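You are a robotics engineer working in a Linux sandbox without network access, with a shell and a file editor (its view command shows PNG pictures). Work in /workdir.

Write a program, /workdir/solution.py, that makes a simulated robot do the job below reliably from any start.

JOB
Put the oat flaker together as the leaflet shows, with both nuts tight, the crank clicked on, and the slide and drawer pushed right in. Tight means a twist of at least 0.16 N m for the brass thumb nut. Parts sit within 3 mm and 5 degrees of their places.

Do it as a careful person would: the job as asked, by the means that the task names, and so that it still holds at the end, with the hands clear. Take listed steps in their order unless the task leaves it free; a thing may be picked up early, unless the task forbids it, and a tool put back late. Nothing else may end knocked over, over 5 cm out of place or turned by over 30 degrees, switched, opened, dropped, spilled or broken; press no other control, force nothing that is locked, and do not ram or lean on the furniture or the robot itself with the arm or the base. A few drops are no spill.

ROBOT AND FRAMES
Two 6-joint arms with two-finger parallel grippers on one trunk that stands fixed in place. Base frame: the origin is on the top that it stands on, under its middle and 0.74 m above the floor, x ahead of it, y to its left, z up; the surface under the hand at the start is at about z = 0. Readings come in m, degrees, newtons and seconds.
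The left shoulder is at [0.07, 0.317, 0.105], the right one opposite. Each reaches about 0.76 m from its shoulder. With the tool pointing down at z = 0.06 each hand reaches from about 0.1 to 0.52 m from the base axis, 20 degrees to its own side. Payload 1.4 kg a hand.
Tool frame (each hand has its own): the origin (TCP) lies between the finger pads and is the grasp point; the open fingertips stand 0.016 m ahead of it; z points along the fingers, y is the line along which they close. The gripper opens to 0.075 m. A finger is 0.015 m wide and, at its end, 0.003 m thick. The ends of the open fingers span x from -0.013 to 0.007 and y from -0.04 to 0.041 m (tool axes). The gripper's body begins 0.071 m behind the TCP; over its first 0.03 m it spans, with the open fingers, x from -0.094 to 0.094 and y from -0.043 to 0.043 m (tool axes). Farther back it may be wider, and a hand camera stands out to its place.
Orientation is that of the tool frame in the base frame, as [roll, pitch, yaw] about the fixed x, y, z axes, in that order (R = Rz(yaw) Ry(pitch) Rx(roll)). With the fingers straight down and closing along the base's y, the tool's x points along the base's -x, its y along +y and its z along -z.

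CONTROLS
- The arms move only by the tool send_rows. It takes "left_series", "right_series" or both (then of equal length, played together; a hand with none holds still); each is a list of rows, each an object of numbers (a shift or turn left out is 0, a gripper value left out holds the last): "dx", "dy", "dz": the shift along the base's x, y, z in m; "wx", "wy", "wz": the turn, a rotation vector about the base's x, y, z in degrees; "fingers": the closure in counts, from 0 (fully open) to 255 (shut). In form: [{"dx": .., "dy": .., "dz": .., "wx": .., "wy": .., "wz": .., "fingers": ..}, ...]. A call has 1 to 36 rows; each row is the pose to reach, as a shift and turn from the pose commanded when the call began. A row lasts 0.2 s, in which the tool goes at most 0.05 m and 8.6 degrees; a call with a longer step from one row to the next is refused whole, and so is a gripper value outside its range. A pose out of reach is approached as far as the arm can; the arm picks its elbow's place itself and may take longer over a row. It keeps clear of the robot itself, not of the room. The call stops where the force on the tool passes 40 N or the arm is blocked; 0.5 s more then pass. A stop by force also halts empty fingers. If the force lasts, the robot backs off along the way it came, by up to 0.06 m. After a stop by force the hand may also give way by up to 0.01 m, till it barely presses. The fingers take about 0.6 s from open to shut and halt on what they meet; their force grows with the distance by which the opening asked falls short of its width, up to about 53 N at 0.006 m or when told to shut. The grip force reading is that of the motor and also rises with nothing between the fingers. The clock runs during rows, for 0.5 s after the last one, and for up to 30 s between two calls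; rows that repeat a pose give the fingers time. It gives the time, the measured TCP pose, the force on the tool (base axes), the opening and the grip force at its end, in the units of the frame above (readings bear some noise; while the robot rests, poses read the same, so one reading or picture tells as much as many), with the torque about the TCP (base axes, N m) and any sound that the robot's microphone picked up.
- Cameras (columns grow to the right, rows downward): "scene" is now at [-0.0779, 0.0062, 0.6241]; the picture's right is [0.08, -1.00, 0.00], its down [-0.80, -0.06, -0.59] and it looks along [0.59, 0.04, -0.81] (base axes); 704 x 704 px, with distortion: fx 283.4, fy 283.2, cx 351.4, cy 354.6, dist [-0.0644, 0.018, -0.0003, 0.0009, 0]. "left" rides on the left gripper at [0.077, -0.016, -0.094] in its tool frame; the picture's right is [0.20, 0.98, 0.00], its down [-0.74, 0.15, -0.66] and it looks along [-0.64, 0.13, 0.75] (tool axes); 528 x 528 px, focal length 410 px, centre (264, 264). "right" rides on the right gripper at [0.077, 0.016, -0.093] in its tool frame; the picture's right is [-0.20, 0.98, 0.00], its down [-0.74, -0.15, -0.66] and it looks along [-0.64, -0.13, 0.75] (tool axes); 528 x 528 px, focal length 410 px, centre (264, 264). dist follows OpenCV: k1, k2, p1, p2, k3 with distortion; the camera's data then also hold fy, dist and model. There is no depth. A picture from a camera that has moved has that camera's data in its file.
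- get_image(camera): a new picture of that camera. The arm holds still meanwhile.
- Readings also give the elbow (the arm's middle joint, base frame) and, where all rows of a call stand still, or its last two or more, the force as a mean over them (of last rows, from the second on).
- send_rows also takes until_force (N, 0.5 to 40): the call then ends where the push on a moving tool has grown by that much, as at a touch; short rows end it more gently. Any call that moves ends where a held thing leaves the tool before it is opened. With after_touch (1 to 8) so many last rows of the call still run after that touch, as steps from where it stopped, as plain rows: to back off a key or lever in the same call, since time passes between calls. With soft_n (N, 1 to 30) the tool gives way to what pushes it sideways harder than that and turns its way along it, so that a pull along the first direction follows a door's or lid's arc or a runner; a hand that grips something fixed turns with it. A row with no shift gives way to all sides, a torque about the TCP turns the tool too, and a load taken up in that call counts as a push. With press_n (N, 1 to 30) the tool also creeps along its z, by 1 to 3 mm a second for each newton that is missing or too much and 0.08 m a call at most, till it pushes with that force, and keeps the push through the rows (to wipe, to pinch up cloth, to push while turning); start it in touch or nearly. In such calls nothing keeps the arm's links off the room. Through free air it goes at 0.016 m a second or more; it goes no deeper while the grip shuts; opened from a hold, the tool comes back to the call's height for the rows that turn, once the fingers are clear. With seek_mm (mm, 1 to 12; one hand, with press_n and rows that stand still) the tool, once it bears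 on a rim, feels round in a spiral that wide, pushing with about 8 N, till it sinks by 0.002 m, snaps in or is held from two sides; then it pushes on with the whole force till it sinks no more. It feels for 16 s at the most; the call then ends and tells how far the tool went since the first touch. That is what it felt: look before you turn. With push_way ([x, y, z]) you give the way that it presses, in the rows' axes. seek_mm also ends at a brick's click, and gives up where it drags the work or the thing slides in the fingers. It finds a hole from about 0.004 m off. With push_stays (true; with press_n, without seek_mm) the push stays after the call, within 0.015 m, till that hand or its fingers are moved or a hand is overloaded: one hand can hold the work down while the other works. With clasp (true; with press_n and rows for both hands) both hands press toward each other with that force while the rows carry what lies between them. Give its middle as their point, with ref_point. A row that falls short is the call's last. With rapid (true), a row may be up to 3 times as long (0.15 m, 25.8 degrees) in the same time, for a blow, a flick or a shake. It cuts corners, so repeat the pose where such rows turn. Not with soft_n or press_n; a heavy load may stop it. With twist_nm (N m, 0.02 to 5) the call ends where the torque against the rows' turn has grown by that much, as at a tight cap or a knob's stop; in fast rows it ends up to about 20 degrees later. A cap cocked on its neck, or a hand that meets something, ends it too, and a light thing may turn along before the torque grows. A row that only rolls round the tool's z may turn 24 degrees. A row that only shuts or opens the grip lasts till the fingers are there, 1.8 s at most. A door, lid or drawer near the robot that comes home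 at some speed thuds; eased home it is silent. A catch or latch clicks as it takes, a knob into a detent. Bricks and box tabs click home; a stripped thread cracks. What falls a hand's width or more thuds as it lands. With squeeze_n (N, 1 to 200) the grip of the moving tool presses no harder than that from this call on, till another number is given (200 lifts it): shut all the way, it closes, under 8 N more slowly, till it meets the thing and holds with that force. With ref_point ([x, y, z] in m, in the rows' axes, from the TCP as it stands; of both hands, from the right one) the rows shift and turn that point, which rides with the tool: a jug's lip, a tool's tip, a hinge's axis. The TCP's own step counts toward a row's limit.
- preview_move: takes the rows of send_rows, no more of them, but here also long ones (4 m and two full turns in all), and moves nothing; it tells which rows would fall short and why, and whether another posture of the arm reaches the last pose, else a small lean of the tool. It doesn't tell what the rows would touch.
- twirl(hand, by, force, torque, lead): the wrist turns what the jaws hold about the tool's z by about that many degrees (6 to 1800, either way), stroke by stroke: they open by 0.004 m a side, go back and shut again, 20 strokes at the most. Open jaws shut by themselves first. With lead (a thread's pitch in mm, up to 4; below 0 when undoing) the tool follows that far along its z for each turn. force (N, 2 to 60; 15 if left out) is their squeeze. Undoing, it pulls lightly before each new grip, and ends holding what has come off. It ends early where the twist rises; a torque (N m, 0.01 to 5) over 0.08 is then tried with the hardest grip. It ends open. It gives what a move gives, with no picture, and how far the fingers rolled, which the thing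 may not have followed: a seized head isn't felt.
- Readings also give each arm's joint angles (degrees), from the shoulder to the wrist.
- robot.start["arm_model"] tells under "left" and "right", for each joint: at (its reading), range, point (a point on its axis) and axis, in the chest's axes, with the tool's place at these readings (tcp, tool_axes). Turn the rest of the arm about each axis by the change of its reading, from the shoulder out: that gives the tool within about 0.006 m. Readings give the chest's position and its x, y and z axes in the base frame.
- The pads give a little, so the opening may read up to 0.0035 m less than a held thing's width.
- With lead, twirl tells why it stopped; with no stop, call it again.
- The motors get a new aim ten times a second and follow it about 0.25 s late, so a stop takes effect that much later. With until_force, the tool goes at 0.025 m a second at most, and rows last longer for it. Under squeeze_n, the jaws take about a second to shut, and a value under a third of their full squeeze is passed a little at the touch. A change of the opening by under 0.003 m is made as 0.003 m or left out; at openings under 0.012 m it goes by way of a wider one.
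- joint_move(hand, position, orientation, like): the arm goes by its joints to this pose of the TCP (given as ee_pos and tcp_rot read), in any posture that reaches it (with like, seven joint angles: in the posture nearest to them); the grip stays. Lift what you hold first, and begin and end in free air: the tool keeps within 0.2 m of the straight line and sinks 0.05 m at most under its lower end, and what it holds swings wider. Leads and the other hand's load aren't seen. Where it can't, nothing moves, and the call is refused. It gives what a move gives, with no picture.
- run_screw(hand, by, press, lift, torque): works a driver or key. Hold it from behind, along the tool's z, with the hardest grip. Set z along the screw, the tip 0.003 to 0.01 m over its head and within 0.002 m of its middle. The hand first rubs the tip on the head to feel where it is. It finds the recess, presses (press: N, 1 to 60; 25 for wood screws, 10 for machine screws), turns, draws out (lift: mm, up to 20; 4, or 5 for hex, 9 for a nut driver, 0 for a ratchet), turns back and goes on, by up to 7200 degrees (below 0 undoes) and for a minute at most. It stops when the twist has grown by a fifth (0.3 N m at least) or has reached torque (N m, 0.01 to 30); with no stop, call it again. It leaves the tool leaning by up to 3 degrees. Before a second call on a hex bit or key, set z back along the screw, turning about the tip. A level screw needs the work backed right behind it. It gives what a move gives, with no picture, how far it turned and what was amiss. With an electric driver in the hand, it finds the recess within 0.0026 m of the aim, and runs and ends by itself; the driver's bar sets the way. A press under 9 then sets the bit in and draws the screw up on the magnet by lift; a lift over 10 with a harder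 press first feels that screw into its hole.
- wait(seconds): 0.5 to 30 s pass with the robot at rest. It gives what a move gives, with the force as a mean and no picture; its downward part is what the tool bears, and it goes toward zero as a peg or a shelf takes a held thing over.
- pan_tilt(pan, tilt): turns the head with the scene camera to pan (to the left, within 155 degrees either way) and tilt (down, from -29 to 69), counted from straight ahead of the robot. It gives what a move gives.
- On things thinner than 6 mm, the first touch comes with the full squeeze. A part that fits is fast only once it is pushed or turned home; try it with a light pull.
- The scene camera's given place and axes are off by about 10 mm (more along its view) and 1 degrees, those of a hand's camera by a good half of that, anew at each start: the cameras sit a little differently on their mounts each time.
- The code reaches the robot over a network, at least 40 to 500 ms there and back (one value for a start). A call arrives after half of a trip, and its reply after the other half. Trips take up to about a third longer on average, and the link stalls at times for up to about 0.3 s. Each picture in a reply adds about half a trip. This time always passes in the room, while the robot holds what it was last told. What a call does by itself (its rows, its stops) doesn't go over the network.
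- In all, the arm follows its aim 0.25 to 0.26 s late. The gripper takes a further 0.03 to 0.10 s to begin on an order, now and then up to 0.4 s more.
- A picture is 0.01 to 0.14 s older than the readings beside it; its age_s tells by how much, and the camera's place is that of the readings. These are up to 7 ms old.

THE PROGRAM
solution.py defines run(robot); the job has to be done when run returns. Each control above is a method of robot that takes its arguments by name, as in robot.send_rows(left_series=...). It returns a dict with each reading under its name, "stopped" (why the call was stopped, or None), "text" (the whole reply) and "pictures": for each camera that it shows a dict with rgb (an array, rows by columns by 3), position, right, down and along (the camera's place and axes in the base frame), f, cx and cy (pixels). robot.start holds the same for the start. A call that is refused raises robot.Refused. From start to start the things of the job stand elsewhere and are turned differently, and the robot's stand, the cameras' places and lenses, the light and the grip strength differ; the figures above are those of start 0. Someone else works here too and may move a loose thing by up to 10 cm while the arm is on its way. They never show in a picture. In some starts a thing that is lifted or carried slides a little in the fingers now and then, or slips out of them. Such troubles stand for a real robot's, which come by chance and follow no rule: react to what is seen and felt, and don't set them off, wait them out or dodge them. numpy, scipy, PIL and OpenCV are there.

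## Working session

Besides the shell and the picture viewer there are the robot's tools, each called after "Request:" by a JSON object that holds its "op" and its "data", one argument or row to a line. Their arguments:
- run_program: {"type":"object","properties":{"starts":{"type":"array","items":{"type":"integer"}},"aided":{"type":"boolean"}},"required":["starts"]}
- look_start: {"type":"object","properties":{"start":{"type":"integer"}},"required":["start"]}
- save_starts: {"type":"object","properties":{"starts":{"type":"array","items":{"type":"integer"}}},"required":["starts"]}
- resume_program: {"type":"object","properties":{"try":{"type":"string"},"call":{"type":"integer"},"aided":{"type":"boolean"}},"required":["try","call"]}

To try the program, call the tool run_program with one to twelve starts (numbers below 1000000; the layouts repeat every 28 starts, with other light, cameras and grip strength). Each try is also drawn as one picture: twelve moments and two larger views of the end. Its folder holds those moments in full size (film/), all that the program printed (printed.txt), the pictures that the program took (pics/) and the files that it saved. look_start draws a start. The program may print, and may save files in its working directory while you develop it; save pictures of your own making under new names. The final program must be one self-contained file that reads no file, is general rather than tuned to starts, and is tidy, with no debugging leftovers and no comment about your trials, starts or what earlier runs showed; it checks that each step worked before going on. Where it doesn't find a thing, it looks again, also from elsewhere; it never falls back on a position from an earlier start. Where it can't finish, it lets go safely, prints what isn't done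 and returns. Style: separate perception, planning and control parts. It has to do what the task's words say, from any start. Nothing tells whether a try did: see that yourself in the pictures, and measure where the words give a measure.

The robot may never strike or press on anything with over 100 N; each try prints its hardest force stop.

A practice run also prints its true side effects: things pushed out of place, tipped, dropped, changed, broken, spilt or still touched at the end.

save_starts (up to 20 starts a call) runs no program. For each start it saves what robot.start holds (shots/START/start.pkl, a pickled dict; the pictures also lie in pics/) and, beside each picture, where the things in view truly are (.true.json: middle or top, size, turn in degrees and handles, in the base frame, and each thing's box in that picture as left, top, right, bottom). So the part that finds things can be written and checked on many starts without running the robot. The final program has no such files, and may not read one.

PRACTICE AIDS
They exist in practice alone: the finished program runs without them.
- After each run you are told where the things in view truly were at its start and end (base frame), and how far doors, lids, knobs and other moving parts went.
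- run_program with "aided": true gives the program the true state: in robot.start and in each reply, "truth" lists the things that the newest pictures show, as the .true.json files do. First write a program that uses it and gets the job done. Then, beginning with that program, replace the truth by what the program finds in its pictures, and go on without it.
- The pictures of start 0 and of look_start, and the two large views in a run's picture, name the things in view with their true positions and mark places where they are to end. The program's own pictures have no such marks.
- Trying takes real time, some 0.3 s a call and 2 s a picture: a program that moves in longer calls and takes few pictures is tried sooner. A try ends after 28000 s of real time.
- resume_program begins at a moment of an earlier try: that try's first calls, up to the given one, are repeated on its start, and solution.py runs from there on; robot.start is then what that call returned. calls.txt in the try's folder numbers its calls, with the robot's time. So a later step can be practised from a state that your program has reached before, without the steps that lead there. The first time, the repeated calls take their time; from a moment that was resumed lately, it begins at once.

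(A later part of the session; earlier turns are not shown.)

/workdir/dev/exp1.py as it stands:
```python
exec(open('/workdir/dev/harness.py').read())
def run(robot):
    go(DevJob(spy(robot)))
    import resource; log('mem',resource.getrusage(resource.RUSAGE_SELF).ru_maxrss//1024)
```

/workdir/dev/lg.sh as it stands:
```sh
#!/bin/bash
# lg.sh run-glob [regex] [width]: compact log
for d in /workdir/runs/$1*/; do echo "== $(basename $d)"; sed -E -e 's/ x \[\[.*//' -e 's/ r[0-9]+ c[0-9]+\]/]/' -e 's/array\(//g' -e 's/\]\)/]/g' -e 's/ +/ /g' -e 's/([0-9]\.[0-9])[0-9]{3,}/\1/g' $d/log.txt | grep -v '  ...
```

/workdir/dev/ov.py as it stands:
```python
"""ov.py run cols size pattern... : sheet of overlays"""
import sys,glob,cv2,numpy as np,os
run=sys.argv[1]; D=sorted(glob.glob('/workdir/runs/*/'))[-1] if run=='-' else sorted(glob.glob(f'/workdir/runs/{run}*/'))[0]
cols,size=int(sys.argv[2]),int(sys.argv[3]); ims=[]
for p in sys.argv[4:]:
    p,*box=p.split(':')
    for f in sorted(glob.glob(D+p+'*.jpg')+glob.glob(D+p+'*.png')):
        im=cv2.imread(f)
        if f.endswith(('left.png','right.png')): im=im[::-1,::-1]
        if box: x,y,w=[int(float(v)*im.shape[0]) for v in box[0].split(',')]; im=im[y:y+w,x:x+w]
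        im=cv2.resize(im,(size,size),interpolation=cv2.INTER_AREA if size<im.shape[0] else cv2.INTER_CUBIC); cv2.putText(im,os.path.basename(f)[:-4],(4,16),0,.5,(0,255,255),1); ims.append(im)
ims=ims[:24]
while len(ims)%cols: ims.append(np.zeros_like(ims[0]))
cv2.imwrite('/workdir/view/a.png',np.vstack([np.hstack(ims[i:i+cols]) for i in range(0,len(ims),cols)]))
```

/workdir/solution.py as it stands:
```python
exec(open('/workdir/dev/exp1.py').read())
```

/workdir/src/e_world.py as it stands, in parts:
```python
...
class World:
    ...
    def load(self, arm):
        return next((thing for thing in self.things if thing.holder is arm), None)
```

```bash
cd /workdir; cat src/g_perception.py src/g_survey.py
```

```text
# =====================================================================================
# Perception: where the things and the hands are
# =====================================================================================

HAND_SPREADS = np.array([0.002, 0.002, 0.002, 0.4, 0.4, 0.4])
ON_TABLE = np.array([0.01, 0.01, 0.0001, 0.05, 0.05, 10])
AS_GRASPED = np.array([0.0005, 0.0001, 0.0005, 0.12, 0.15, 0.12])
IN_HAND = np.array([0.004, 0.0005, 0.004, 0.7, 6, 0.7])
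ANYHOW = np.array([0.004, 0.004, 0.004, 5, 5, 5])


def hiding_shapes(world, picture, thing):
    """The other things, in the camera's frame, that may stand in front of a thing."""
    back = inverse(picture.pose)
    target = apply(back, thing.middle)
    found = []
    for other in world.things:
        middle = apply(back, other.middle)
        along = np.clip(middle @ target / (target @ target), 0, 1)
        if other is not thing and not other.shape.clear and other.kind.name != "obstacle" \
                and norm(middle - along * target) < other.shape.radius + along * thing.shape.radius:
            found.append((other.shape, back @ other.pose, 0.0))
    return found


class Adjustment:
    """Fits things, and the hands that carry them and the cameras, to pictures taken at rest.

    free maps each thing that may be out of place to its spreads: in the base's axes, or in the tool's
    if it is held.  The anchors are taken as they are.  The search for the things begins at the given steps.
    """

    def __init__(self, world, pictures, free, anchors=(), reaches=(16, 6, 4, 3, 2, 2), steps=0.0, hands=HAND_SPREADS):
        self.free, self.things = list(free), list(free) + list(anchors)
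        carriers = [picture.arm for picture in pictures] + [thing.holder for thing in free]
        self.arms = [arm for arm in world.arms if arm in carriers]
        self.tools = {arm: displaced(arm.pose, -arm.correction) for arm in self.arms}
        self.before = {thing: (thing.grip if thing.holder else thing.place, thing.middle) for thing in free}
        pairs = [(picture, thing, hiding_shapes(world, picture, thing)) for thing in self.things for picture in pictures]

        def layout(x):
            self._unpack(x)
            eyes = {p: inverse(self.hands[p.arm] @ p.arm.camera if p.arm else p.pose) for p in pictures}
            return [(p, thing.shape, eyes[p] @ self.poses.get(thing, thing.place), others) for p, thing, others in pairs]

        start = np.concatenate([arm.correction for arm in self.arms] + [np.zeros(6 * len(free)) + steps])
        self.fit = Fit(layout, np.concatenate([hands] * len(self.arms) + list(free.values())), start, reaches)
        counts = np.reshape(self.fit.counts, (len(self.things), -1))
        supports = np.reshape(self.fit.supports, counts.shape)
        self.count = dict(zip(self.things, counts.sum(1)))
        self.support = dict(zip(self.things, (supports * counts).sum(1) / np.maximum(counts.sum(1), 1e-6)))

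    def _unpack(self, x):
        steps = x.reshape(-1, 6)
        self.corrections = dict(zip(self.arms, steps))
        self.hands = {arm: displaced(self.tools[arm], step) for arm, step in self.corrections.items()}
        self.poses, self.grips = {}, {}
        for thing, step in zip(self.free, steps[len(self.arms):]):
            T, middle = self.before[thing]
            if thing.holder:
                self.grips[thing] = displaced(np.eye(4), step) @ T
                self.poses[thing] = self.hands[thing.holder] @ self.grips[thing]
            else:
                self.poses[thing] = displaced(pose(middle), step) @ pose(-middle) @ T

    def merit(self, thing):
        """How many more of a thing's edge points were found than chance would give."""
        return (self.support[thing] - 0.25) * self.count[thing]

    def accept(self):
        for arm, step in self.corrections.items():
            arm.correction = step.copy()
        for thing in self.free:
            if thing.holder:
                thing.grip = self.grips[thing]
            else:
                thing.place = self.poses[thing]
        return self


def align(world, picture, *anchors):
    """Fixes where a hand is from its picture of things whose places are known, the largest of them first."""
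    arm, base = picture.arm, anchors[0]
    fits = [Adjustment(world, [picture], {}, anchors, (20, 8, 4, 3, 2, 2))]
    if fits[0].support[base] < 0.55:
        steps = np.random.default_rng(0).normal(0, [0.002] * 3 + [1] * 3, (40, 6))
        guesses = [inverse(displaced(arm.pose, step) @ arm.camera) @ base.pose for step in steps]
        for _, T in slide_search(picture, base.shape, guesses, 24, 6, hiding_shapes(world, picture, base), 3):
            arm.correction = difference(fits[0].tools[arm], base.pose @ inverse(arm.camera @ T))
            fits.append(Adjustment(world, [picture], {}, anchors, (8, 6, 4, 3, 2, 2)))
    best = max(fits, key=lambda fit: fit.merit(base)).accept()
    picture.pose = arm.pose @ arm.camera
    return best


def spun(thing, yaw, offset=(0, 0, 0)):
    """A thing's pose after a turn about the upright through its middle, and a shift."""
    return pose(thing.middle + offset) @ turn(Z, yaw) @ pose(-thing.middle) @ thing.place


def table_guesses(world, picture, thing, yaws, reach, keep=4):
    """Poses on the table, within the reach of where a thing is believed to lie, that suit the picture."""
    eye, back, height = picture.pose[:3, 3], inverse(picture.pose), thing.middle[2]
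    distance = norm(thing.middle - eye)
    away = unit((thing.middle - eye) * [1, 1, 0])
    step = 4 * distance ** 2 / (picture.f * thing.shape.radius)
    steps = np.arange(-(reach // step), reach // step + 1) * step
    guesses = [back @ spun(thing, yaw, away * d) for yaw in yaws for d in steps]
    window = min(reach * picture.f / distance + 8, 150)
    found = []
    for _, T in slide_search(picture, thing.shape, guesses, window, 5, hiding_shapes(world, picture, thing), 4 * keep):
        T = picture.pose @ T
        ray = apply(T, thing.shape.middle) - eye
        spot = eye + ray * (height - eye[2]) / min(ray[2], -1e-3)
        place = spun(thing, yaw_of(T @ inverse(thing.place)), spot - thing.middle)
        if all(norm(difference(place, other) * [1, 1, 1, 0, 0, 0.0004]) > 0.003 for other in found):
            found.append(place)
    return found[:keep]


def find_on_table(world, picture, thing, yaws, reach):
    """The best fit of a thing on the table, near where it is believed to lie."""
    believed, best = thing.place, None
    for place in table_guesses(world, picture, thing, yaws, reach):
        thing.place = place
        trial = Adjustment(world, [picture], {thing: ON_TABLE}, reaches=(12, 9, 6, 4, 3, 2, 2))
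        if best is None or trial.support[thing] > best.support[thing]:
            best = trial
    thing.place = believed
    return best


def find_again(world, picture, thing):
    """The best fit of a thing on the table whose pose is known to within some millimetres."""
    fits = [Adjustment(world, [picture], {thing: ON_TABLE}, reaches=(24, 10, 5, 3, 2, 2)),
            find_on_table(world, picture, thing, (-5, 0, 5), 0.01)]
    return max(filter(None, fits), key=lambda fit: fit.support[thing])


def slips(picture, thing, spreads):
    """Steps by which a held thing may have drooped under its weight, or slid as its hand's picture suggests."""
    camera, middle = thing.holder.camera, apply(thing.grip, thing.shape.middle)
    droop = np.r_[0, 0, 0, 100 * np.cross(middle, -thing.holder.pose[2, :3])]
    steps = np.random.default_rng(0).normal(0, spreads, (250, 6))
    guesses = [inverse(camera) @ displaced(np.eye(4), step) @ thing.grip for step in steps]
    slid = [camera @ T @ inverse(thing.grip) for _, T in slide_search(picture, thing.shape, guesses, 14, 6, keep=3)]
    return [droop * part for part in (0.5, 1, 1.5) if norm(droop) > 2] + [difference(np.eye(4), T) for T in slid]


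def find_in_hand(world, pictures, thing, anchors=()):
    """Fits a held thing, which stays as it was grasped unless the pictures clearly show otherwise."""
    thing.grip = thing.grasped
    spreads = IN_HAND + 40 * abs(apply(thing.grip, thing.shape.middle)[1]) * np.r_[0, 0, 0, 1, 0, 1]
    unmoved = Adjustment(world, pictures, {thing: AS_GRASPED}, anchors)
    fits = [Adjustment(world, pictures, {thing: spreads}, anchors, (24, 12, 8, 6, 4, 3, 2, 2))]
    if max(unmoved.support[thing], fits[0].support[thing]) < 0.6:
        fits += [Adjustment(world, pictures, {thing: spreads}, anchors, (12, 8, 6, 4, 3, 2, 2), step)
                 for step in slips(pictures[0], thing, spreads)]
    moved = max(fits, key=lambda fit: fit.merit(thing))
    if moved.merit(thing) < unmoved.merit(thing) + 0.1 * unmoved.count[thing]:
        return unmoved.accept()
    thing.grasped = moved.grips[thing]
    return moved.accept()


def find_in_seat(world, pictures, thing, seat):
    """The best fit of a part that was let go somewhere on the way into its seat."""
    believed, trials = thing.place, []
    for thing.place in seat.guesses(believed):
        trials.append(Adjustment(world, pictures, {thing: ANYHOW / 4}, [seat.base], (10, 6, 4, 3, 2, 2)))
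        if trials[-1].support[thing] > 0.72:
            break
    thing.place = believed
    return max(trials, key=lambda trial: trial.merit(thing))


def slot_darkness(world, picture, hopper, end):
    """How much darker than the wall above and below it is where the slot would be at one end; None if hidden."""
    points = np.array([((HOPPER_FRONT + 0.1) * end, y, np.mean(MOUTH) + dz) for dz in np.arange(-9, 10) for y in range(-20, 21, 4)]) * MM
    T = inverse(picture.pose) @ hopper.pose
    seen = apply(T, points)
    pixels = picture.project(seen)
    shown = picture.inside(pixels) & (-end * T[:3, 0] @ unit(seen[0]) > 0.3)
    for shape, place, grow in picture.blockers + hiding_shapes(world, picture, hopper) + [(hopper.shape, T, 0.0)]:
        shown &= ~shape.hides(inverse(place)[:3, 3], apply(inverse(place), seen), grow)
    columns = shown.reshape(19, -1).all(0)
    if columns.sum() < 4:
        return None
    profile = np.median(picture.sample(pixels).mean(2).reshape(19, -1)[:, columns], axis=1)
    return 1 - profile[6:13].min() / min(profile[:3].mean(), profile[-3:].mean())


def find_anyhow(picture, shape, T, spreads, window, count=60):
    """The best fit of a shape that is about at T in the camera's frame: its support and its pose."""
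    random = np.random.default_rng(0)
    guesses = [nudged(T, random.normal(0, spreads) * (k > 0), shape.middle) for k in range(count)]
    best = (0.0, T)
    for _, guess in slide_search(picture, shape, guesses, window, 6, keep=4):
        fit = Fit(lambda x: [(picture, shape, nudged(guess, x, shape.middle), ())], spreads, reaches=(8, 6, 4, 3, 2, 2))
        best = max(best, (fit.supports[0], fit.items[0][2]), key=lambda pair: pair[0])
        if best[0] > 0.7:
            break
    return best


def camera_on_hand(arm, picture):
    """Where the camera sits on the hand, found from the outline of the fingers; and how well that fits."""
    picture.blockers = []
    outline, T = outline_shape(arm.opening / MM), inverse(arm.nominal_camera)
    spreads = np.array([0.004, 0.004, 0.008, 0.5, 0.5, 0.5])
    guesses = [pose(step) @ T for step in np.random.default_rng(0).normal(0, 1.3 * spreads[:3], (300, 3))]
    fits = [Fit(lambda x: [(picture, outline, displaced(np.eye(4), x) @ T, ())], spreads,
                np.r_[(guess @ inverse(T))[:3, 3], 0, 0, 0], (12, 8, 5, 3, 2))
            for _, guess in slide_search(picture, outline, guesses, 8, 6)]
    best = max(fits, key=lambda fit: fit.supports[0])
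    return best.supports[0], inverse(best.items[0][2])


class Calibration:
    """Finds the frame's place and the errors of both arms from sightings of the frame."""

    NOISE = np.array([0.0005] * 3 + [0.12] * 3)
    FRAME_SPREADS = np.array([0.03, 0.03, 3.0])

    def __init__(self, world):
        self.world, self.first_guess = world, world.frame.place
        self.sightings = {arm: [] for arm in world.arms}
        self.x = np.zeros(3 + 2 * len(Kinematics.ERROR_SPREADS))

    def add(self, arm, frame_in_camera):
        self.sightings[arm].append((arm.joints, inverse(arm.camera @ frame_in_camera)))
        self.x = least_squares(self._misfit, self.x, loss="soft_l1", f_scale=2.0, max_nfev=8).x
        self.world.frame.place, models = self._models(self.x)
        for each, model in zip(self.world.arms, models):
            each.kin = model

    def _models(self, x):
        dx, dy, yaw = x[:3] * self.FRAME_SPREADS
        errors = Kinematics.USUAL_ERRORS + x[3:].reshape(2, -1) * Kinematics.ERROR_SPREADS
        return (shift(dx, dy) @ self.first_guess @ turn(Z, yaw),
                [Kinematics(arm.nominal.description, e) for arm, e in zip(self.world.arms, errors)])

    def _misfit(self, x):
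        frame, models = self._models(x)
        rows = [x]
        for arm, model in zip(self.world.arms, models):
            if self.sightings[arm]:
                joints, tools = map(np.array, zip(*self.sightings[arm]))
                expected, seen = model.chain(joints)[0], frame @ tools
                turned = Rotation.from_matrix(seen[:, :3, :3] @ expected[:, :3, :3].transpose(0, 2, 1))
                miss = np.c_[seen[:, :3, 3] - expected[:, :3, 3], turned.as_rotvec(degrees=True)]
                rows.append((miss / self.NOISE).ravel())
        return np.concatenate(rows)


class Cameras:
    """Takes the pictures, and tells each one where it was taken from and which hands are in the way."""

    def __init__(self, robot, world):
        self.robot, self.world = robot, world
        self.head_error = np.eye(4)

    def of_head(self, pan=0):
        self.robot.pan_tilt(pan=pan, tilt=54)
        picture = Picture(self.robot.get_image(camera="scene")["pictures"]["scene"])
        picture.pose = picture.pose @ self.head_error
        return self._with_hands(picture)

    def align_head(self, picture):
        """Learns from the frame how the head's camera sits, and puts right what was placed by its picture."""
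        frame, spreads = self.world.frame, np.array([0.002, 0.002, 0.004, 0.25, 0.25, 0.25])
        believed = inverse(picture.pose) @ frame.place
        support, seen = find_anyhow(picture, FRAME, believed, 2 * spreads, 25, 10)
        if support < 0.5:
            return
        fit = Fit(lambda x: [(picture, FRAME, displaced(np.eye(4), x) @ believed, ())], spreads,
                  difference(np.eye(4), seen @ inverse(believed)))
        self.head_error = inverse(displaced(np.eye(4), fit.x))
        back, picture.pose = inverse(picture.pose), picture.pose @ self.head_error
        for thing in self.world.things:
            if thing.kind.name in KINDS and thing is not frame:
                spot = picture.on_table(picture.project(apply(back, thing.middle)), thing.middle[2])
                thing.place = spun(thing, yaw_of(picture.pose @ back), spot - thing.middle)

    def of_hand(self, arm):
        picture = Picture(self.robot.get_image(camera=arm.side)["pictures"][arm.side])
        arm.read_pose = picture.pose @ inverse(arm.nominal_camera)
        picture.arm, picture.pose = arm, arm.pose @ arm.camera
        return self._with_hands(picture)

    def _with_hands(self, picture):
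        picture.blockers = [(hand_shape(int(round(arm.opening / MM))), inverse(picture.pose) @ arm.pose,
                             0.001 if arm is picture.arm else 0.002) for arm in self.world.arms]
        return picture
# =====================================================================================
# Perception: taking stock of the table
# =====================================================================================


def disc(radius):
    return cv2.getStructuringElement(cv2.MORPH_ELLIPSE, (2 * radius + 1,) * 2)


def best_apart(rated, kind, count):
    """The best of some pairs of a score and a pose, leaving out those that are much the same."""
    chosen = []
    for _, place in sorted(rated, key=lambda pair: -pair[0]):
        if len(chosen) < count and all(norm(apply(place - other, kind.shape.middle)) > 0.15 * kind.shape.radius
                                       or np.abs(place - other)[:3, :3].max() > 0.1 for other in chosen):
            chosen.append(place)
    return chosen


class Stocktaking:
    """Explains what stands out from the table in one picture, thing by thing.

    Its map is 1 where something is still unexplained, -1 on the bare table and 0 where nothing can be told,
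    as beyond the table's far edge.
    """

    def __init__(self, world, picture):
        self.world, self.picture, self.back = world, picture, inverse(picture.pose)
        bare = (picture.tints[..., 0] > 0.72) & (np.abs(picture.tints[..., 1]) < 0.12)
        self.map = np.where(bare, -1, 1).astype(np.float32)
        spots = picture.on_table(np.dstack(np.meshgrid(*[np.arange(picture.size)] * 2)))
        if world.table is None:
            world.table = self._table_edges(bare, spots)
        self.beyond = (spots[..., 0] > world.table[1, 0]).astype(np.float32)
        self.map[((spots[..., :2] < world.table[0]) | (spots[..., :2] > world.table[1])).any(-1)] = 0
        for shape, T, _ in picture.blockers:
            self._cross_out(shape, T, 0.003)
        for arm in world.arms:
            self._cross_out(arm_shape(arm), self.back, 0.0)
        for thing in world.things:
            if thing.shape.depth(apply(inverse(thing.pose), picture.pose[None, :3, 3]))[0] > 0.02:
                self._cross_out(thing.shape, self.back @ thing.pose, 0.004)

    @staticmethod
    def _table_edges(bare, spots):
        within = bare & (np.abs(spots[..., 0] - 0.5) < 0.45) & (np.abs(spots[..., 1]) < 1)
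        labels = ndimage.label(cv2.morphologyEx(within.astype(np.uint8), cv2.MORPH_OPEN, disc(3)))[0]
        points = spots[labels == np.argmax(np.bincount(labels[labels > 0]))]
        return np.percentile(points[:, :2], [0.2, 99.8], axis=0) + [[0, 0.03], [-0.02, -0.03]]

    def _cross_out(self, shape, T, margin):
        pixels = margin * self.picture.f / max(apply(T, shape.middle)[2], 0.1)
        self.map[cv2.dilate(self.picture.outline(shape, T), disc(int(pixels + 1))) > 0] = 0

    def _seeds(self, kind, lying, count):
        """Spots on the table where there is a patch of about the right size."""
        step = max(0.004, kind.shape.radius / 4)
        xs, ys = (np.arange(low, high, step) for low, high in self.world.table.T)
        spots = np.array([(x, y, min(apply(lying, kind.shape.middle)[2], 0.065)) for x in xs for y in ys])
        points = apply(self.back, spots)
        keep = (points[:, 2] > 0.05) & self.picture.inside(self.picture.project(points))
        spots, points = spots[keep], points[keep]
        pixels, radii = self.picture.project(points), kind.shape.radius * self.picture.f / points[:, 2:]
        sums = cv2.integral(np.maximum(self.map, 0))

        def mean(part):
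            (a, b), (c, d) = (np.clip(pixels + sign * part * radii + 1, 0, self.picture.size).astype(int).T for sign in BOTH)
            return (sums[b, a] - sums[b, c] - sums[d, a] + sums[d, c]) / np.maximum((a - c) * (b - d), 1)

        merit, chosen = mean(0.5) - 1.3 * mean(1.6) + 0.5 * mean(1.0), []
        while len(chosen) < count and len(merit) and merit.max() > 0.03:
            chosen.append(spots[np.argmax(merit)])
            merit[np.linalg.norm(spots - chosen[-1], axis=1) < kind.shape.radius] = 0
        return chosen

    def _slide(self, shape, place, window):
        """Slides a shape's outline over the map; gives the best contrast and the pose that has it."""
        T = self.back @ place
        pixels, middle = self.picture.project(apply(T, shape.corners)), apply(place, shape.middle)
        extent = np.ptp(pixels, axis=0).max()
        scale = 1 + int(extent // 60)
        reach = int(window * extent / scale)
        corner = np.floor(pixels.min(0)) - 4 * scale
        width, height = (np.ptp(pixels, axis=0) / scale).astype(int) + 10
        inside = self.picture.outline(shape, T, np.zeros((height, width), np.uint8), corner, scale)
        around = cv2.dilate(inside, disc(3)) - inside
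        inside, around = ((mask / max(2 * mask.sum(), 1)).astype(np.float32) for mask in (inside, around))
        warp = np.c_[scale * np.eye(2), corner - reach * scale + (scale - 1) / 2]

        def overlap(image, kernel):
            patch = cv2.warpAffine(image, warp, (width + 2 * reach, height + 2 * reach),
                                   flags=cv2.INTER_LINEAR | cv2.WARP_INVERSE_MAP)
            return cv2.matchTemplate(patch, kernel, cv2.TM_CCORR)

        tall = overlap(self.beyond, inside) if middle[2] > 0.03 else 0
        _, contrast, _, best = cv2.minMaxLoc(overlap(self.map, inside - around) + tall)
        pixel = self.picture.project(apply(self.back, middle)) + scale * (np.array(best) - reach)
        return contrast, pose(self.picture.on_table(pixel, middle[2]) - middle) @ place

    def _fitted(self, kind, place):
        """The pose that the picture's edges make of a guess, and how well they bear it out."""
        thing = Thing(kind, place)
        pixels = kind.shape.radius * self.picture.f / apply(self.back, thing.middle)[2]
        reaches = (20, 8) * int(pixels > 60) + (8,) * int(pixels > 25) + (5, 3, 2, 2)
        fit = Adjustment(self.world, [self.picture], {thing: ON_TABLE * (1 + (pixels > 60))}, hands=HAND_SPREADS / 100,
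                         reaches=reaches)
        return fit.poses[thing], fit.support[thing]

    def _score(self, kind, place, support):
        outline = self.picture.outline(kind.shape, self.back @ place) > 0
        fresh = outline & (self.map > 0)
        if fresh.sum() < 0.15 * outline.sum() or not fresh.any():
            return 0.0
        odd = 0.0 if kind.tint is None else max(0.0, norm(self.picture.tints[fresh].mean(0) - kind.tint) - 0.15)
        return self._slide(kind.shape, place, 0)[0] + 0.7 * support - odd

    def candidates(self, kind, poses):
        """Fitted poses, each with its support, for a kind of thing that lies in one of these ways."""
        found = []
        for lying in poses:
            for spot in self._seeds(kind, lying, 6 + kind.count):
                yaws = kind.yaws(lying, 15, 180 if self.world.frame else kind.facing)
                trials = [self._slide(kind.shape, kind.at(spot, yaw, lying), 0.3) for yaw in yaws]
                found += sorted(trials, key=lambda pair: -pair[0])[:3]
        found = [self._slide(kind.shape, place, 0.1) for place in best_apart(found, kind, 24)]
        return [self._fitted(kind, place) for place in best_apart(found, kind, 4 + 4 * kind.count)]

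    def _take(self, name, place):
        self._cross_out(self.world.add(name, place).shape, self.back @ place, 0.004)

    def missing(self, kind):
        return len(self.world.named(kind.name)) < kind.count

    def find(self, kinds, tumbled=False, least=0.7):
        """Lets the missing kinds compete for what is unexplained, and adds the winners to the world."""
        entries = [[np.inf, kind, *found] for kind in filter(self.missing, kinds)
                   for found in self.candidates(kind, kind.lying if tumbled else kind.lying[:1])]
        while entries:
            entry = max(entries, key=lambda each: each[0])
            bound, kind, place, support = entry
            entry[0] = self._score(kind, place, support) if self.missing(kind) else 0.0
            if entry[0] < least:
                entries = [each for each in entries if each is not entry]
            elif entry[0] >= bound:
                log('found', kind.name, round(entry[0], 2), apply(place, kind.shape.middle) * 1e3) if self.world.frame or entry[0] < 1 else 0  #D
                self._take(kind.name, place)
                for name, T in STANDS.get(kind.name, ()):
                    self._take(name, place @ T)

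    def find_all(self):
        """The first stocktaking: everything lies as it was set out, the rollers and guards on their stands."""
        stood = [name for members in STANDS.values() for name, _ in members]
        kinds = [kind for kind in KINDS.values() if kind.name not in stood and kind.name not in STANDS]
        for name, members in STANDS.items():
            stand = KINDS[name]
            shape = merged([(stand.shape, np.eye(4))] + [(KINDS[member].shape, T) for member, T in members])
            kinds.append(Kind(name, shape, tint=stand.tint, alike=stand.alike, facing=stand.facing))
        for least in (1.1, 1.0, 0.85, 0.7):
            self.find(kinds, least=least)


def arm_shape(arm):
    """A rough hull of an arm's links, in the base frame."""
    joints = [arm.kin.mount[:3, 3], *arm.kin.chain(arm.joints)[1][0]]
    ball = np.vstack([sign * np.eye(3) for sign in BOTH] + [np.array(list(itertools.product(BOTH, repeat=3))) * 0.58]) * 0.042
    return Shape([Solid(np.vstack([a + ball, b + ball]) / MM, 0) for a, b in zip(joints, joints[1:])])
```

```bash
cd /workdir; cat > dev/build.py <<'EOF'
"""build.py [out]: concatenates src into a self-contained file, without the development lines"""
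import glob,sys,re,ast
out=sys.argv[1] if len(sys.argv)>1 else '/workdir/solution.py'
parts=[]
for f in sorted(glob.glob('/workdir/src/*.py')):
    parts.append('\n'.join(l for l in open(f).read().split('\n') if not l.rstrip().endswith('#D')).strip('\n'))
text='\n\n\n'.join(parts)+'\n'
tree=ast.parse(text)
open(out,'w').write(text)
# crude unused / undefined name check
import builtins
defs={n.name for n in ast.walk(tree) if isinstance(n,(ast.FunctionDef,ast.ClassDef))}
stores={n.id for n in ast.walk(tree) if isinstance(n,ast.Name) and isinstance(n.ctx,ast.Store)}|{a.arg for n in ast.walk(tree) if isinstance(n,ast.arguments) for a in n.args+n.kwonlyargs+[x for x in (n.vararg,n.kwarg) if x]}
imps={(a.asname or a.name).split('.')[0] for n in ast.walk(tree) if isinstance(n,(ast.Import,ast.ImportFrom)) for a in n.names}
exc={n.name for n in ast.walk(tree) if isinstance(n,ast.ExceptHandler) and n.name}
loads={n.id for n in ast.walk(tree) if isinstance(n,ast.Name) and isinstance(n.ctx,ast.Load)}
attrs={n.attr for n in ast.walk(tree) if isinstance(n,ast.Attribute) and isinstance(n.ctx,ast.Load)}
print('undefined',loads-defs-stores-imps-exc-set(dir(builtins)))
print('unused defs',{d for d in defs|imps if d not in loads|attrs and not d.startswith('__') and d!='run'})
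top={t.id for n in tree.body if isinstance(n,ast.Assign) for x in n.targets for t in ast.walk(x) if isinstance(t,ast.Name)}
print('unused globals',top-loads)
print('set-only attrs',{n.attr for n in ast.walk(tree) if isinstance(n,ast.Attribute) and isinstance(n.ctx,ast.Store)}-attrs)
for fn in ast.walk(tree):
    if isinstance(fn,ast.FunctionDef):
        st={n.id for n in ast.walk(fn) if isinstance(n,ast.Name) and isinstance(n.ctx,ast.Store)}|{a.arg for a in fn.args.args if a.arg!='self'}
        ld={n.id for n in ast.walk(fn) if isinstance(n,ast.Name) and isinstance(n.ctx,ast.Load)}
        if st-ld-{'_'}: print('unused local',fn.name,st-ld-{'_'})
print('lines',text.count('\n'),'long',[i+1 for i,l in enumerate(text.split('\n')) if len(l)>125])
EOF
python3 dev/build.py /tmp/s.py; cat runs/037_start7/log.txt | grep -E 'CHECKPOINT|TROUBLE|END|mem' | cut -c1-120; dev/lg.sh '037_start2' 'TROUBLE|GAVE|found|moves crank|frame' 200 | head -30
```

```text
undefined set()
unused defs {'flat_pose'}
unused globals set()
set-only attrs {'covariance', 'force'}
unused local resting {'place'}
unused local steady {'seen'}
lines 2630 long [531, 549, 1038, 1319, 1359, 1787, 1797, 1981, 2160, 2201, 2345, 2360, 2531]
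[40 91s r90 c11] CHECKPOINT calibrated
[63 126s r150 c13] CHECKPOINT back left bush
[84 174s r210 c15] CHECKPOINT back right bush
[107 209s r256 c16] CHECKPOINT front left bush
[113 231s r269 c17] TROUBLE front right bush an arm was stopped: left hand out of reach, approached as far as the arm ca
[118 251s r280 c18] TROUBLE front right bush an arm was stopped: right hand out of reach, approached as far as the arm c
[123 268s r291 c19] TROUBLE front right bush an arm was stopped: left hand out of reach, approached as far as the arm ca
[127 274s r296 c20] TROUBLE front right bush an arm was stopped: left hand out of reach, approached as far as the arm ca
[131 285s r303 c21] TROUBLE front right bush an arm was stopped: left hand out of reach, approached as far as the arm ca
[135 295s r309 c22] TROUBLE front right bush an arm was stopped: left hand out of reach, approached as far as the arm ca
[168 355s r362 c24] CHECKPOINT front right bush
[193 400s r402 c26] CHECKPOINT short roller
[221 445s r449 c29] TROUBLE long roller the long roller sits badly
[227 468s r463 c30] CHECKPOINT long roller
[246 497s r493 c31] CHECKPOINT back guard
[265 526s r525 c32] CHECKPOINT front guard
[285 562s r558 c33] CHECKPOINT left clamp
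[319 622s r616 c35] CHECKPOINT right clamp
[413 869s r841 c38] CHECKPOINT left nut
[506 1112s r1061 c40] CHECKPOINT right nut
[529 1141s r1100 c42] CHECKPOINT crank
[557 1196s r1154 c49] CHECKPOINT hopper
[605 1306s r1249 c59] CHECKPOINT slide
[627 1348s r1295 c64] TROUBLE drawer an arm was stopped: right hand out of reach, approached as far as the arm can
[669 1439s r1393 c77] CHECKPOINT drawer
[696 1486s r1439 c82] CHECKPOINT lid
[698 1493s r1442 c82] END
[698 1493s r1442 c82] mem 201
== 037_start2
[8 18s] found bowl 0.99 [ 659.23 -585.21 37. ]
[8 18s] found leaflet 0.95 [695.91 239.64 132. ]
[40 83s] frame [346.2 -51. ] -0.4
[52 107s] fit sight bush 0.74/236 frame 0.73/374
[54 109s] fit sight bush 0.74/231 frame 0.72/340
[60 117s] fit inspect bush 0.75/108 frame 0.69/309
[87 178s] fit sight bush 0.77/227 frame 0.84/404
[89 180s] fit sight bush 0.76/226 frame 0.83/381
[95 188s] fit inspect bush 0.78/193 frame 0.80/351
[107 209s] fit sight bush 0.67/237 frame 0.69/336
[109 211s] fit sight bush 0.66/239 frame 0.66/342
[113 217s] fit sight bush 0.74/248 frame 0.61/345
[120 228s] fit inspect bush 0.76/189 frame 0.74/401
[131 245s] fit sight bush 0.63/229 frame 0.71/311
[133 247s] fit sight bush 0.63/231 frame 0.71/321
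[137 253s] fit sight bush 0.68/231 frame 0.74/317
[141 259s] fit sight bush 0.67/231 frame 0.73/308
[145 266s] fit sight bush 0.72/230 frame 0.73/286
[149 272s] fit sight bush 0.65/231 frame 0.72/297
[153 278s] fit sight bush 0.69/196 frame 0.75/289
[157 284s] fit sight bush 0.73/233 frame 0.70/316
[161 291s] fit sight bush 0.74/233 frame 0.73/319
[165 297s] fit sight bush 0.74/231 frame 0.74/309
[169 303s] fit sight bush 0.72/198 frame 0.75/287
[173 310s] fit sight bush 0.74/233 frame 0.71/322
[177 316s] fit sight bush 0.74/233 frame 0.73/319
[180 322s] TROUBLE front right bush the bush does not go in
[196 354s] fit sight bush 0.80/236 frame 0.81/395
[198 356s] fit sight bush 0.80/236 frame 0.81/376
```

```bash
cd /workdir; python3 - <<'EOF'
import json,glob
for n in range(28):
    fs=glob.glob(f'shots/{n}/pics/*scene.true.json') or glob.glob(f'shots/{n}/*scene*.true.json')
    d=json.load(open(fs[0]))
    if n==0: print(type(d), d.keys() if isinstance(d,dict) else d[0])
    ts=d if isinstance(d,list) else d['things']
    c=[t for t in ts if 'crank' in t['name']]
    print(n,[(t['centre'],t['yaw'],t.get('tilt'),t.get('size')) for t in c], sorted(set(t['name'] for t in ts)) if n in(2,) else len(ts))
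EOF
```

```text
<class 'dict'> dict_keys(['time_s', 'things'])
0 [] 16
1 [([0.43, -0.092, 0.01], -8.0, 90, [0.094, 0.02, 0.075])] 16
2 [] ['bearing clamp', 'brass thumb nut', 'bronze bush', 'clear guard', 'feed slide', 'flake drawer', 'hopper lid', 'long roller', 'oat hopper', 'short roller']
3 [] 16
4 [] 16
5 [] 16
6 [([0.296, -0.152, 0.01], -6.0, 90, [0.094, 0.02, 0.075])] 16
7 [] 16
8 [([0.306, -0.165, 0.01], 6.0, 90, [0.094, 0.02, 0.075])] 16
9 [([0.283, -0.03, 0.01], -25.0, 90, [0.094, 0.02, 0.075])] 16
10 [([0.33, -0.2, 0.01], -2.0, 90, [0.094, 0.02, 0.075])] 16
11 [] 16
12 [([0.294, -0.246, 0.01], -9.0, 90, [0.094, 0.02, 0.075])] 16
13 [] 16
14 [] 16
15 [([0.332, -0.149, 0.01], -14.0, 90, [0.094, 0.02, 0.075])] 16
16 [([0.307, -0.202, 0.01], 3.0, 90, [0.094, 0.02, 0.075])] 16
17 [] 16
18 [] 16
19 [([0.396, -0.148, 0.01], 19.0, 90, [0.094, 0.02, 0.075])] 16
20 [] 16
21 [([0.281, -0.168, 0.01], -25.0, 90, [0.094, 0.02, 0.075])] 16
22 [([0.386, -0.181, 0.01], -6.0, 90, [0.094, 0.02, 0.075])] 16
23 [([0.342, -0.135, 0.01], -5.0, 90, [0.094, 0.02, 0.075])] 16
24 [([0.364, -0.067, 0.01], 0.0, 90, [0.094, 0.02, 0.075])] 16
25 [([0.332, -0.12, 0.01], -5.0, 90, [0.094, 0.02, 0.075])] 16
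26 [] 16
27 [] 16
```

```bash
cd /workdir; ls shots/2 shots/2/pics 2>/dev/null; python3 - <<'EOF'
import json,glob
for n in (2,20,0,7):
  for f in sorted(glob.glob(f'shots/{n}/pics/*.true.json')+glob.glob(f'shots/{n}/*.true.json')):
    d=json.load(open(f))
    print(n,f.split('/')[-1],len(d['things']),[(t['name'],t['centre'],t['yaw'],t['tilt']) for t in d['things'] if 'crank' in t['name'] or n==2 and 'scene' in f])
EOF
dev/lg.sh '037_start2' 'TROUBLE|GAVE|found|moves crank|locate crank|CHECK' 200 | tail -22; ls runs/037_start2 | grep -i crank
```

```text
shots/2:
pics
start.pkl

shots/2/pics:
000_left.json
000_left.png
000_left.true.json
000_right.json
000_right.png
000_right.true.json
000_scene.json
000_scene.png
000_scene.true.json
2 000_left.true.json 16 []
2 000_right.true.json 16 []
2 000_scene.true.json 16 [('bronze bush', [0.253, 0.35, 0.011], 179.0, 0), ('bronze bush', [0.375, 0.101, 0.011], 162.0, 0), ('bronze bush', [0.543, -0.052, 0.011], 138.0, 0), ('bronze bush', [0.332, 0.191, 0.011], -159.0, 0), ('long roller', [0.447, 0.164, 0.024], -175.0, 90), ('short roller', [0.509, 0.175, 0.024], 5.0, 90), ('clear guard', [0.144, 0.173, 0.035], -67.0, 0), ('bearing clamp', [0.472, 0.325, 0.012], -74.0, 0), ('clear guard', [0.189, 0.191, 0.035], -67.0, 0), ('bearing clamp', [0.398, 0.438, 0.012], 29.0, 0), ('oat hopper', [0.548, -0.17, 0.056], 90.0, 0), ('feed slide', [0.223, -0.275, 0.009], 95.0, 0), ('hopper lid', [0.524, -0.327, 0.02], -76.0, 0), ('flake drawer', [0.387, -0.501, 0.029], 70.0, 0), ('brass thumb nut', [0.212, -0.052, 0.008], -133.0, 0), ('brass thumb nut', [0.232, -0.185, 0.008], 75.0, 0)]
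20 000_left.true.json 16 []
20 000_right.true.json 16 []
20 000_scene.true.json 16 []
0 000_left.true.json 16 []
0 000_right.true.json 16 []
0 000_scene.true.json 16 []
7 000_left.true.json 16 []
7 000_right.true.json 16 []
7 000_scene.true.json 16 []
[684 1303s] fit locate crank crank 0.74/343
[684 1303s] TROUBLE crank no hand can take the crank to its place
[684 1303s] GAVE UP Traceback (most recent call last):
== 037_start24
[40 94s] CHECKPOINT calibrated
[60 130s] CHECKPOINT back left bush
[81 171s] CHECKPOINT back right bush
[111 222s] CHECKPOINT front left bush
[120 241s] TROUBLE front right bush an arm was stopped: the left forearm leant on something, up to 27 N
[121 248s] TROUBLE front right bush an arm was stopped: the left forearm leant on something, up to 6 N
[151 296s] CHECKPOINT front right bush
[178 341s] CHECKPOINT short roller
[216 412s] TROUBLE long roller the long roller sits badly
[229 454s] TROUBLE long roller the fingers missed the long roller
[304 726s] TROUBLE long roller no long roller is to be found
[380 982s] TROUBLE long roller no long roller is to be found
[456 1240s] TROUBLE long roller no long roller is to be found
[531 1496s] TROUBLE long roller no long roller is to be found
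[607 1754s] TROUBLE long roller no long roller is to be found
[607 1754s] GAVE UP Traceback (most recent call last):
 raise Trouble("no %s is to be found" % name)
<run_path>.Trouble: no long roller is to be found
o0578_locate_crank.jpg
o0612_locate_crank.jpg
o0649_locate_crank.jpg
o0651_locate_crank.jpg
o0653_locate_crank.jpg
o0655_locate_crank.jpg
o0657_locate_crank.jpg
```

```bash
cd /workdir; cat > dev/lg.sh <<'EOF'
#!/bin/bash
# lg.sh run-glob [regex] [width] [from-call] [to-call]: compact log
g=$1; [[ $g == *start* ]] || g="$g*"
for d in /workdir/runs/$g/; do echo "== $(basename $d)"; sed -E -e 's/ x \[\[.*//' -e 's/ r[0-9]+ c[0-9]+\]/]/' -e 's/array\(//g' -e 's/\]\)/]/g' -e 's/ +/ /g' -e 's/([0-9]\.[0-9])[0-9]{3,}/\1/g' $d/log.txt | grep -v ' sag ' | awk -v a=${4:-0} -v b=${5:-99999} '{ if ($0 ~ /^\[[0-9]+ /) n=substr($1,2)+0; if (n>=a && n<=b) print }' | grep -E "${2:-.}" | cut -c1-${3:-170}; done
EOF
dev/lg.sh '037' 'TROUBLE' 150 | sed -e 's/an arm was stopped: //' -e 's/, approached as.*//' | awk '{k=$0; sub(/^\[[0-9]+ [0-9]+s\] /,"",k); if (k!=p) print; p=k}'; python3 dev/ov.py 037_start2/ 2 500 o0578_locate o0612_locate 2>&1 | tail -1
```

```text
== 037_start12
[93 194s] TROUBLE front left bush no hand can take the bush to its place
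[118 255s] TROUBLE front right bush no hand can take the bush to its place
[121 261s] TROUBLE front right bush the bush is not where it lay
[127 279s] TROUBLE front right bush no hand can take the bush to its place
== 037_start2
[180 322s] TROUBLE front right bush the bush does not go in
[260 443s] TROUBLE long roller the long roller sits badly
[606 1206s] TROUBLE crank the crank is not in its place
[649 1299s] TROUBLE crank no hand can take the crank to its place
== 037_start20
[180 319s] TROUBLE long roller the long roller is no longer where it lay
[220 388s] TROUBLE long roller the long roller sits badly
[226 408s] TROUBLE long roller the long roller is not in its place
[634 1208s] TROUBLE crank the fingers missed the crank
[669 1274s] TROUBLE crank the crank is not in its place
[676 1295s] TROUBLE crank no hand can take the crank to its place
== 037_start24
[120 241s] TROUBLE front right bush the left forearm leant on something, up to 27 N
[121 248s] TROUBLE front right bush the left forearm leant on something, up to 6 N
[216 412s] TROUBLE long roller the long roller sits badly
[229 454s] TROUBLE long roller the fingers missed the long roller
[304 726s] TROUBLE long roller no long roller is to be found
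== 037_start3
[51 100s] TROUBLE back left bush stopped in row 4 (left hand): the held thing left the tool; the commanded pose is now the measure
[80 148s] TROUBLE back right bush the bush is not where it lay
[122 230s] TROUBLE front left bush no hand can take the bush to its place
[128 235s] TROUBLE front left bush the bush is not where it lay
[157 297s] TROUBLE front right bush no hand can take the bush to its place
== 037_start4
[175 339s] TROUBLE long roller the long roller sits badly
[471 1083s] TROUBLE right nut the nut does not get tight
[534 1219s] TROUBLE crank stopped in row 4 (right hand): the arm was blocked; the commanded pose is now the measured one
[635 1408s] TROUBLE slide stopped in row 9 (right hand): the arm was blocked; the commanded pose is now the measured one
[657 1461s] TROUBLE slide the left forearm leant on something, up to 25 N
[662 1476s] TROUBLE slide left hand out of reach
[720 1601s] TROUBLE slide the slide is not in its place
[771 1732s] TROUBLE slide no hand can take the slide to its place
== 037_start7
[113 231s] TROUBLE front right bush left hand out of reach
[118 251s] TROUBLE front right bush right hand out of reach
[123 268s] TROUBLE front right bush left hand out of reach
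[221 445s] TROUBLE long roller the long roller sits badly
[627 1348s] TROUBLE drawer right hand out of reach
== 037_start9
[100 180s] TROUBLE front left bush left hand out of reach
[103 190s] TROUBLE front left bush the bush is not where it lay
[287 484s] TROUBLE back guard the guard does not go in
ValueError: need at least one array to concatenate
```

```bash
cd /workdir; sed -i "s#glob.glob(f'/workdir/runs/{run}\*/')#glob.glob(f'/workdir/runs/{run}/') or glob.glob(f'/workdir/runs/{run}*/')#" dev/ov.py; dev/lg.sh 037_start7 . 190 168 228; dev/lg.sh 037_start24 . 190 178 232
```

```text
== 037_start7
[168 355s] fit inspect bush 0.78/244 frame 0.80/457
[168 355s] error bush [-0.02 -0.04 0. 0.06 1.52 0.24]
[168 355s] CHECKPOINT front right bush
[172 366s] fit locate short roller short roller 0.67/208
[172 366s] moves short roller [457.5 73.84 24. ] [('left', 12, [ 0.24, -0.35, -0.91], [ 352.91, -104.15])]
[174 370s] fit before grasp short roller 0.72/155
[176 374s] closed 29.3 30.0 [ 0.02 -1. 0.51 0.33 -0.15 -0.13] [ 0.6 -0.3 1.4]
[178 375s] fit sight short roller 0.64/152
[180 378s] fit sight short roller 0.67/146 frame 0.76/255
[182 380s] fit sight short roller 0.66/131 frame 0.73/250
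[182 380s] hover [-1.29 0.56 -4.91 0.85 0.52 0.02]
[183 383s] entered 0 short -4.3 [ 1.29 -0.78 -4.27 0.42 0.06 0.01] [ 3.4 -5.4 -0.4]
[184 384s] sunk 1.5 short 2.0 [ 0.94 -0.95 1.97 -0.42 -0.43 0.03] [ 3.4 -4.8 1.1]
[185 386s] sunk 3 short 1.6 [ 1.8 0.75 1.61 -0.16 -0.48 0.15] [-1.2 1.7 -2.7]
[186 388s] sunk 3 short 1.2 [ 1.77 -0.23 1.22 -0.47 -0.64 0.12] [-1.7 2.8 -4.3]
[187 390s] sunk 4 short 1.5 [ 1.73 0.09 1.52 -0.35 -0.37 0.12] [-3.2 4.4 -4.6]
[188 393s] sunk 4 short 1.2 [ 1.73 1. 1.24 -0.43 -0.28 0.39] [ 0.2 0.5 -2.4]
[189 396s] sunk 4 short 1.1 [ 1.47 0.59 1.14 -0.46 -0.55 0.29] [-2.6 3.8 -5.3]
[193 400s] fit inspect short roller 0.77/83 frame 0.80/323
[193 400s] error short roller [-0.17 1.04 1.89 0.21 -0.51 0.51]
[193 400s] CHECKPOINT short roller
[196 404s] fit locate long roller long roller 0.68/265
[196 404s] moves long roller [397.33 95.09 23.99] [('left', 14, [ 0.71, -0.01, -0.71], [ 321.81, -103.64])]
[198 407s] fit before grasp long roller 0.69/229
[200 411s] closed 29.3 30.0 [-0.5 0.22 0.94 0.4 0.12 0.03] [-1.3 1.1 0.7]
[202 412s] fit sight long roller 0.72/204
[204 416s] fit sight long roller 0.71/204 frame 0.79/286
[206 419s] fit sight long roller 0.73/200 frame 0.76/294
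[206 419s] hover [-1.84 -0.29 -2.24 0.34 0.02 0.04]
[207 421s] entered 0 short -1.8 [ 0.9 -0.46 -1.78 0.41 -0.48 0.37] [ 0.5 -3.7 -2.4]
[208 422s] sunk 1.5 short 2.6 [ 0.96 -0.07 2.57 -0.08 -0.88 0.29] [ 0.2 -4.8 -0.1]
[209 424s] sunk 3 short 2.2 [ 1.44 -0.09 2.17 -0.13 -0.98 -0.35] [-0.5 -1.3 -1.8]
[210 426s] sunk 3 short 2.6 [ 1.6 0.47 2.57 -0.52 -0.89 0.18] [-0.8 5.7 -4. ]
[211 429s] sunk 4 short 1.8 [ 0.99 -0.1 1.75 -0.13 -0.79 -0.03] [-0.6 6.7 -5.5]
[212 431s] sunk 4 short 1.9 [ 1.11 -0.55 1.91 -0.43 -0.58 -0.2 ] [-0.9 5.8 -4.7]
[213 434s] sunk 4 short 2.2 [ 0.81 -0.3 2.22 -0.13 -0.59 -0.1 ] [-1. 7.8 -4.4]
[218 440s] fit inspect long roller 0.76/103 frame 0.77/366
[218 440s] error long roller [-0.54 2.21 2.81 1.11 -0.29 0.72]
[221 445s] fit inspect long roller 0.72/160 frame 0.81/497
[221 445s] error long roller [-0.61 1.51 3.08 1.4 -0.31 1.34]
[221 445s] TROUBLE long roller the long roller sits badly
[224 457s] fit inspect long roller 0.72/166 frame 0.87/679
[224 457s] error long roller [-0.33 2.1 2.95 0.47 -0.3 0.31]
[227 468s] fit inspect long roller 0.73/91 frame 0.78/495
[227 468s] error long roller [ 0.17 0.01 1.69 0.94 -0.17 0.78]
[227 468s] CHECKPOINT long roller
== 037_start24
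[178 341s] fit inspect short roller 0.73/121 frame 0.83/464
[178 341s] error short roller [ 0.36 -0.55 1.24 -1.3 -0.22 -0.83]
[178 341s] CHECKPOINT short roller
[180 344s] fit locate long roller long roller 0.70/264
[180 344s] moves long roller [382.77 378.14 23.99] [('left', 12, [ 0.92, -0.31, -0.24], [336.92, 113.77])]
[182 348s] fit before grasp long roller 0.71/214
[184 352s] closed 29.4 30.0 [ 0.25 -0.14 0.28 0.04 0.04 -0.21] [-1.4 -0.1 1.4]
[186 353s] fit sight long roller 0.70/206
[188 358s] fit sight long roller 0.61/205 frame 0.75/215
[190 361s] fit sight long roller 0.60/185 frame 0.69/221
[190 361s] hover [-1.07 -1.5 0.13 0.36 0.15 -0.06]
[191 363s] entered 0 short 6.0 [ 1.16 -1.14 6. -0.97 -0.75 0.06] [ 1.7 -1.1 -0.1]
[194 366s] fit sight long roller 0.61/187 frame 0.70/223
[194 366s] hover [-1.27 -1.02 1.53 -0.36 -0.02 -0.04]
[195 368s] entered 1 short 5.7 [ 1.49 -0.65 5.75 -0.7 -0.94 0.46] [ 0.6 -0.2 0.4]
[198 371s] fit sight long roller 0.61/186 frame 0.70/225
[198 371s] hover [-3.23 1.01 1.47 0.18 -0.18 0.29]
[199 374s] entered 2 short -0.4 [-0.68 0.87 -0.37 0.04 -0.1 0.28] [-1.2 0.7 -1.6]
[200 375s] sunk 1.5 short 1.8 [ 0.71 0.07 1.84 -0.52 -0.82 0.45] [-3.1 1.9 1.2]
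[201 377s] sunk 3 short 1.6 [ 0.05 0.63 1.6 -0.26 -0.68 0.1 ] [-0.9 3.5 -0.5]
[202 379s] sunk 3 short 1.2 [ 0.26 0.7 1.23 -0.3 -0.46 -0.12] [-1.6 5.2 -0.8]
[203 381s] sunk 4 short 1.3 [ 0.27 0.5 1.33 -0.4 -0.43 -0.12] [-1.7 3. -1.7]
[204 384s] sunk 4 short 1.2 [ 0.18 0.38 1.23 -0.33 -0.54 -0.21] [-2.6 4.2 -1.8]
[205 387s] sunk 4 short 1.3 [ 0.15 0.64 1.31 -0.2 -0.8 0.11] [-2.5 4.7 -1. ]
[210 393s] fit inspect long roller 0.48/84 frame 0.69/306
[210 393s] error long roller [ 0.35 0.23 3.75 -0.12 0.04 0.54]
[213 400s] fit inspect long roller 0.66/173 frame 0.81/506
[213 400s] error long roller [-1.14 1.39 3.9 1.4 0.4 1.21]
[216 412s] fit inspect long roller 0.79/170 frame 0.88/685
[216 412s] error long roller [-0.3 0.12 2.8 0.21 0.38 0.06]
[216 412s] TROUBLE long roller the long roller sits badly
[219 423s] fit inspect long roller 0.67/146 frame 0.80/512
[219 423s] error long roller [-1.42 1.21 3.84 1.79 0.03 1.04]
[222 435s] fit inspect long roller 0.73/176 frame 0.88/752
[222 435s] error long roller [-1.39 0.43 4.19 1.12 0.1 0.8 ]
[225 448s] fit steady frame 0.67/281 long roller 0.34/74
[227 452s] closed 0.0 30.0 [ 2.21 -15.38 -0.89 3.36 0.22 -0.62] [ 0.3 -0.4 2.2]
[229 454s] TROUBLE long roller the fingers missed the long roller
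```

```bash
cd /workdir; python3 dev/ov.py 037_start24 2 640 o0213_inspect:0.2,0.2,0.6 o0216_inspect:0.2,0.2,0.6 o0222_inspect:0.2,0.2,0.6 o0225_steady; cat runs/037_start24/*.txt | grep -i -A12 'at its end' | head -30; ls runs/037_start24 | grep -v '^o0\|^ck'
```

```text
calls.txt
film
film.png
log.txt
pics
printed.txt
solution.py
```

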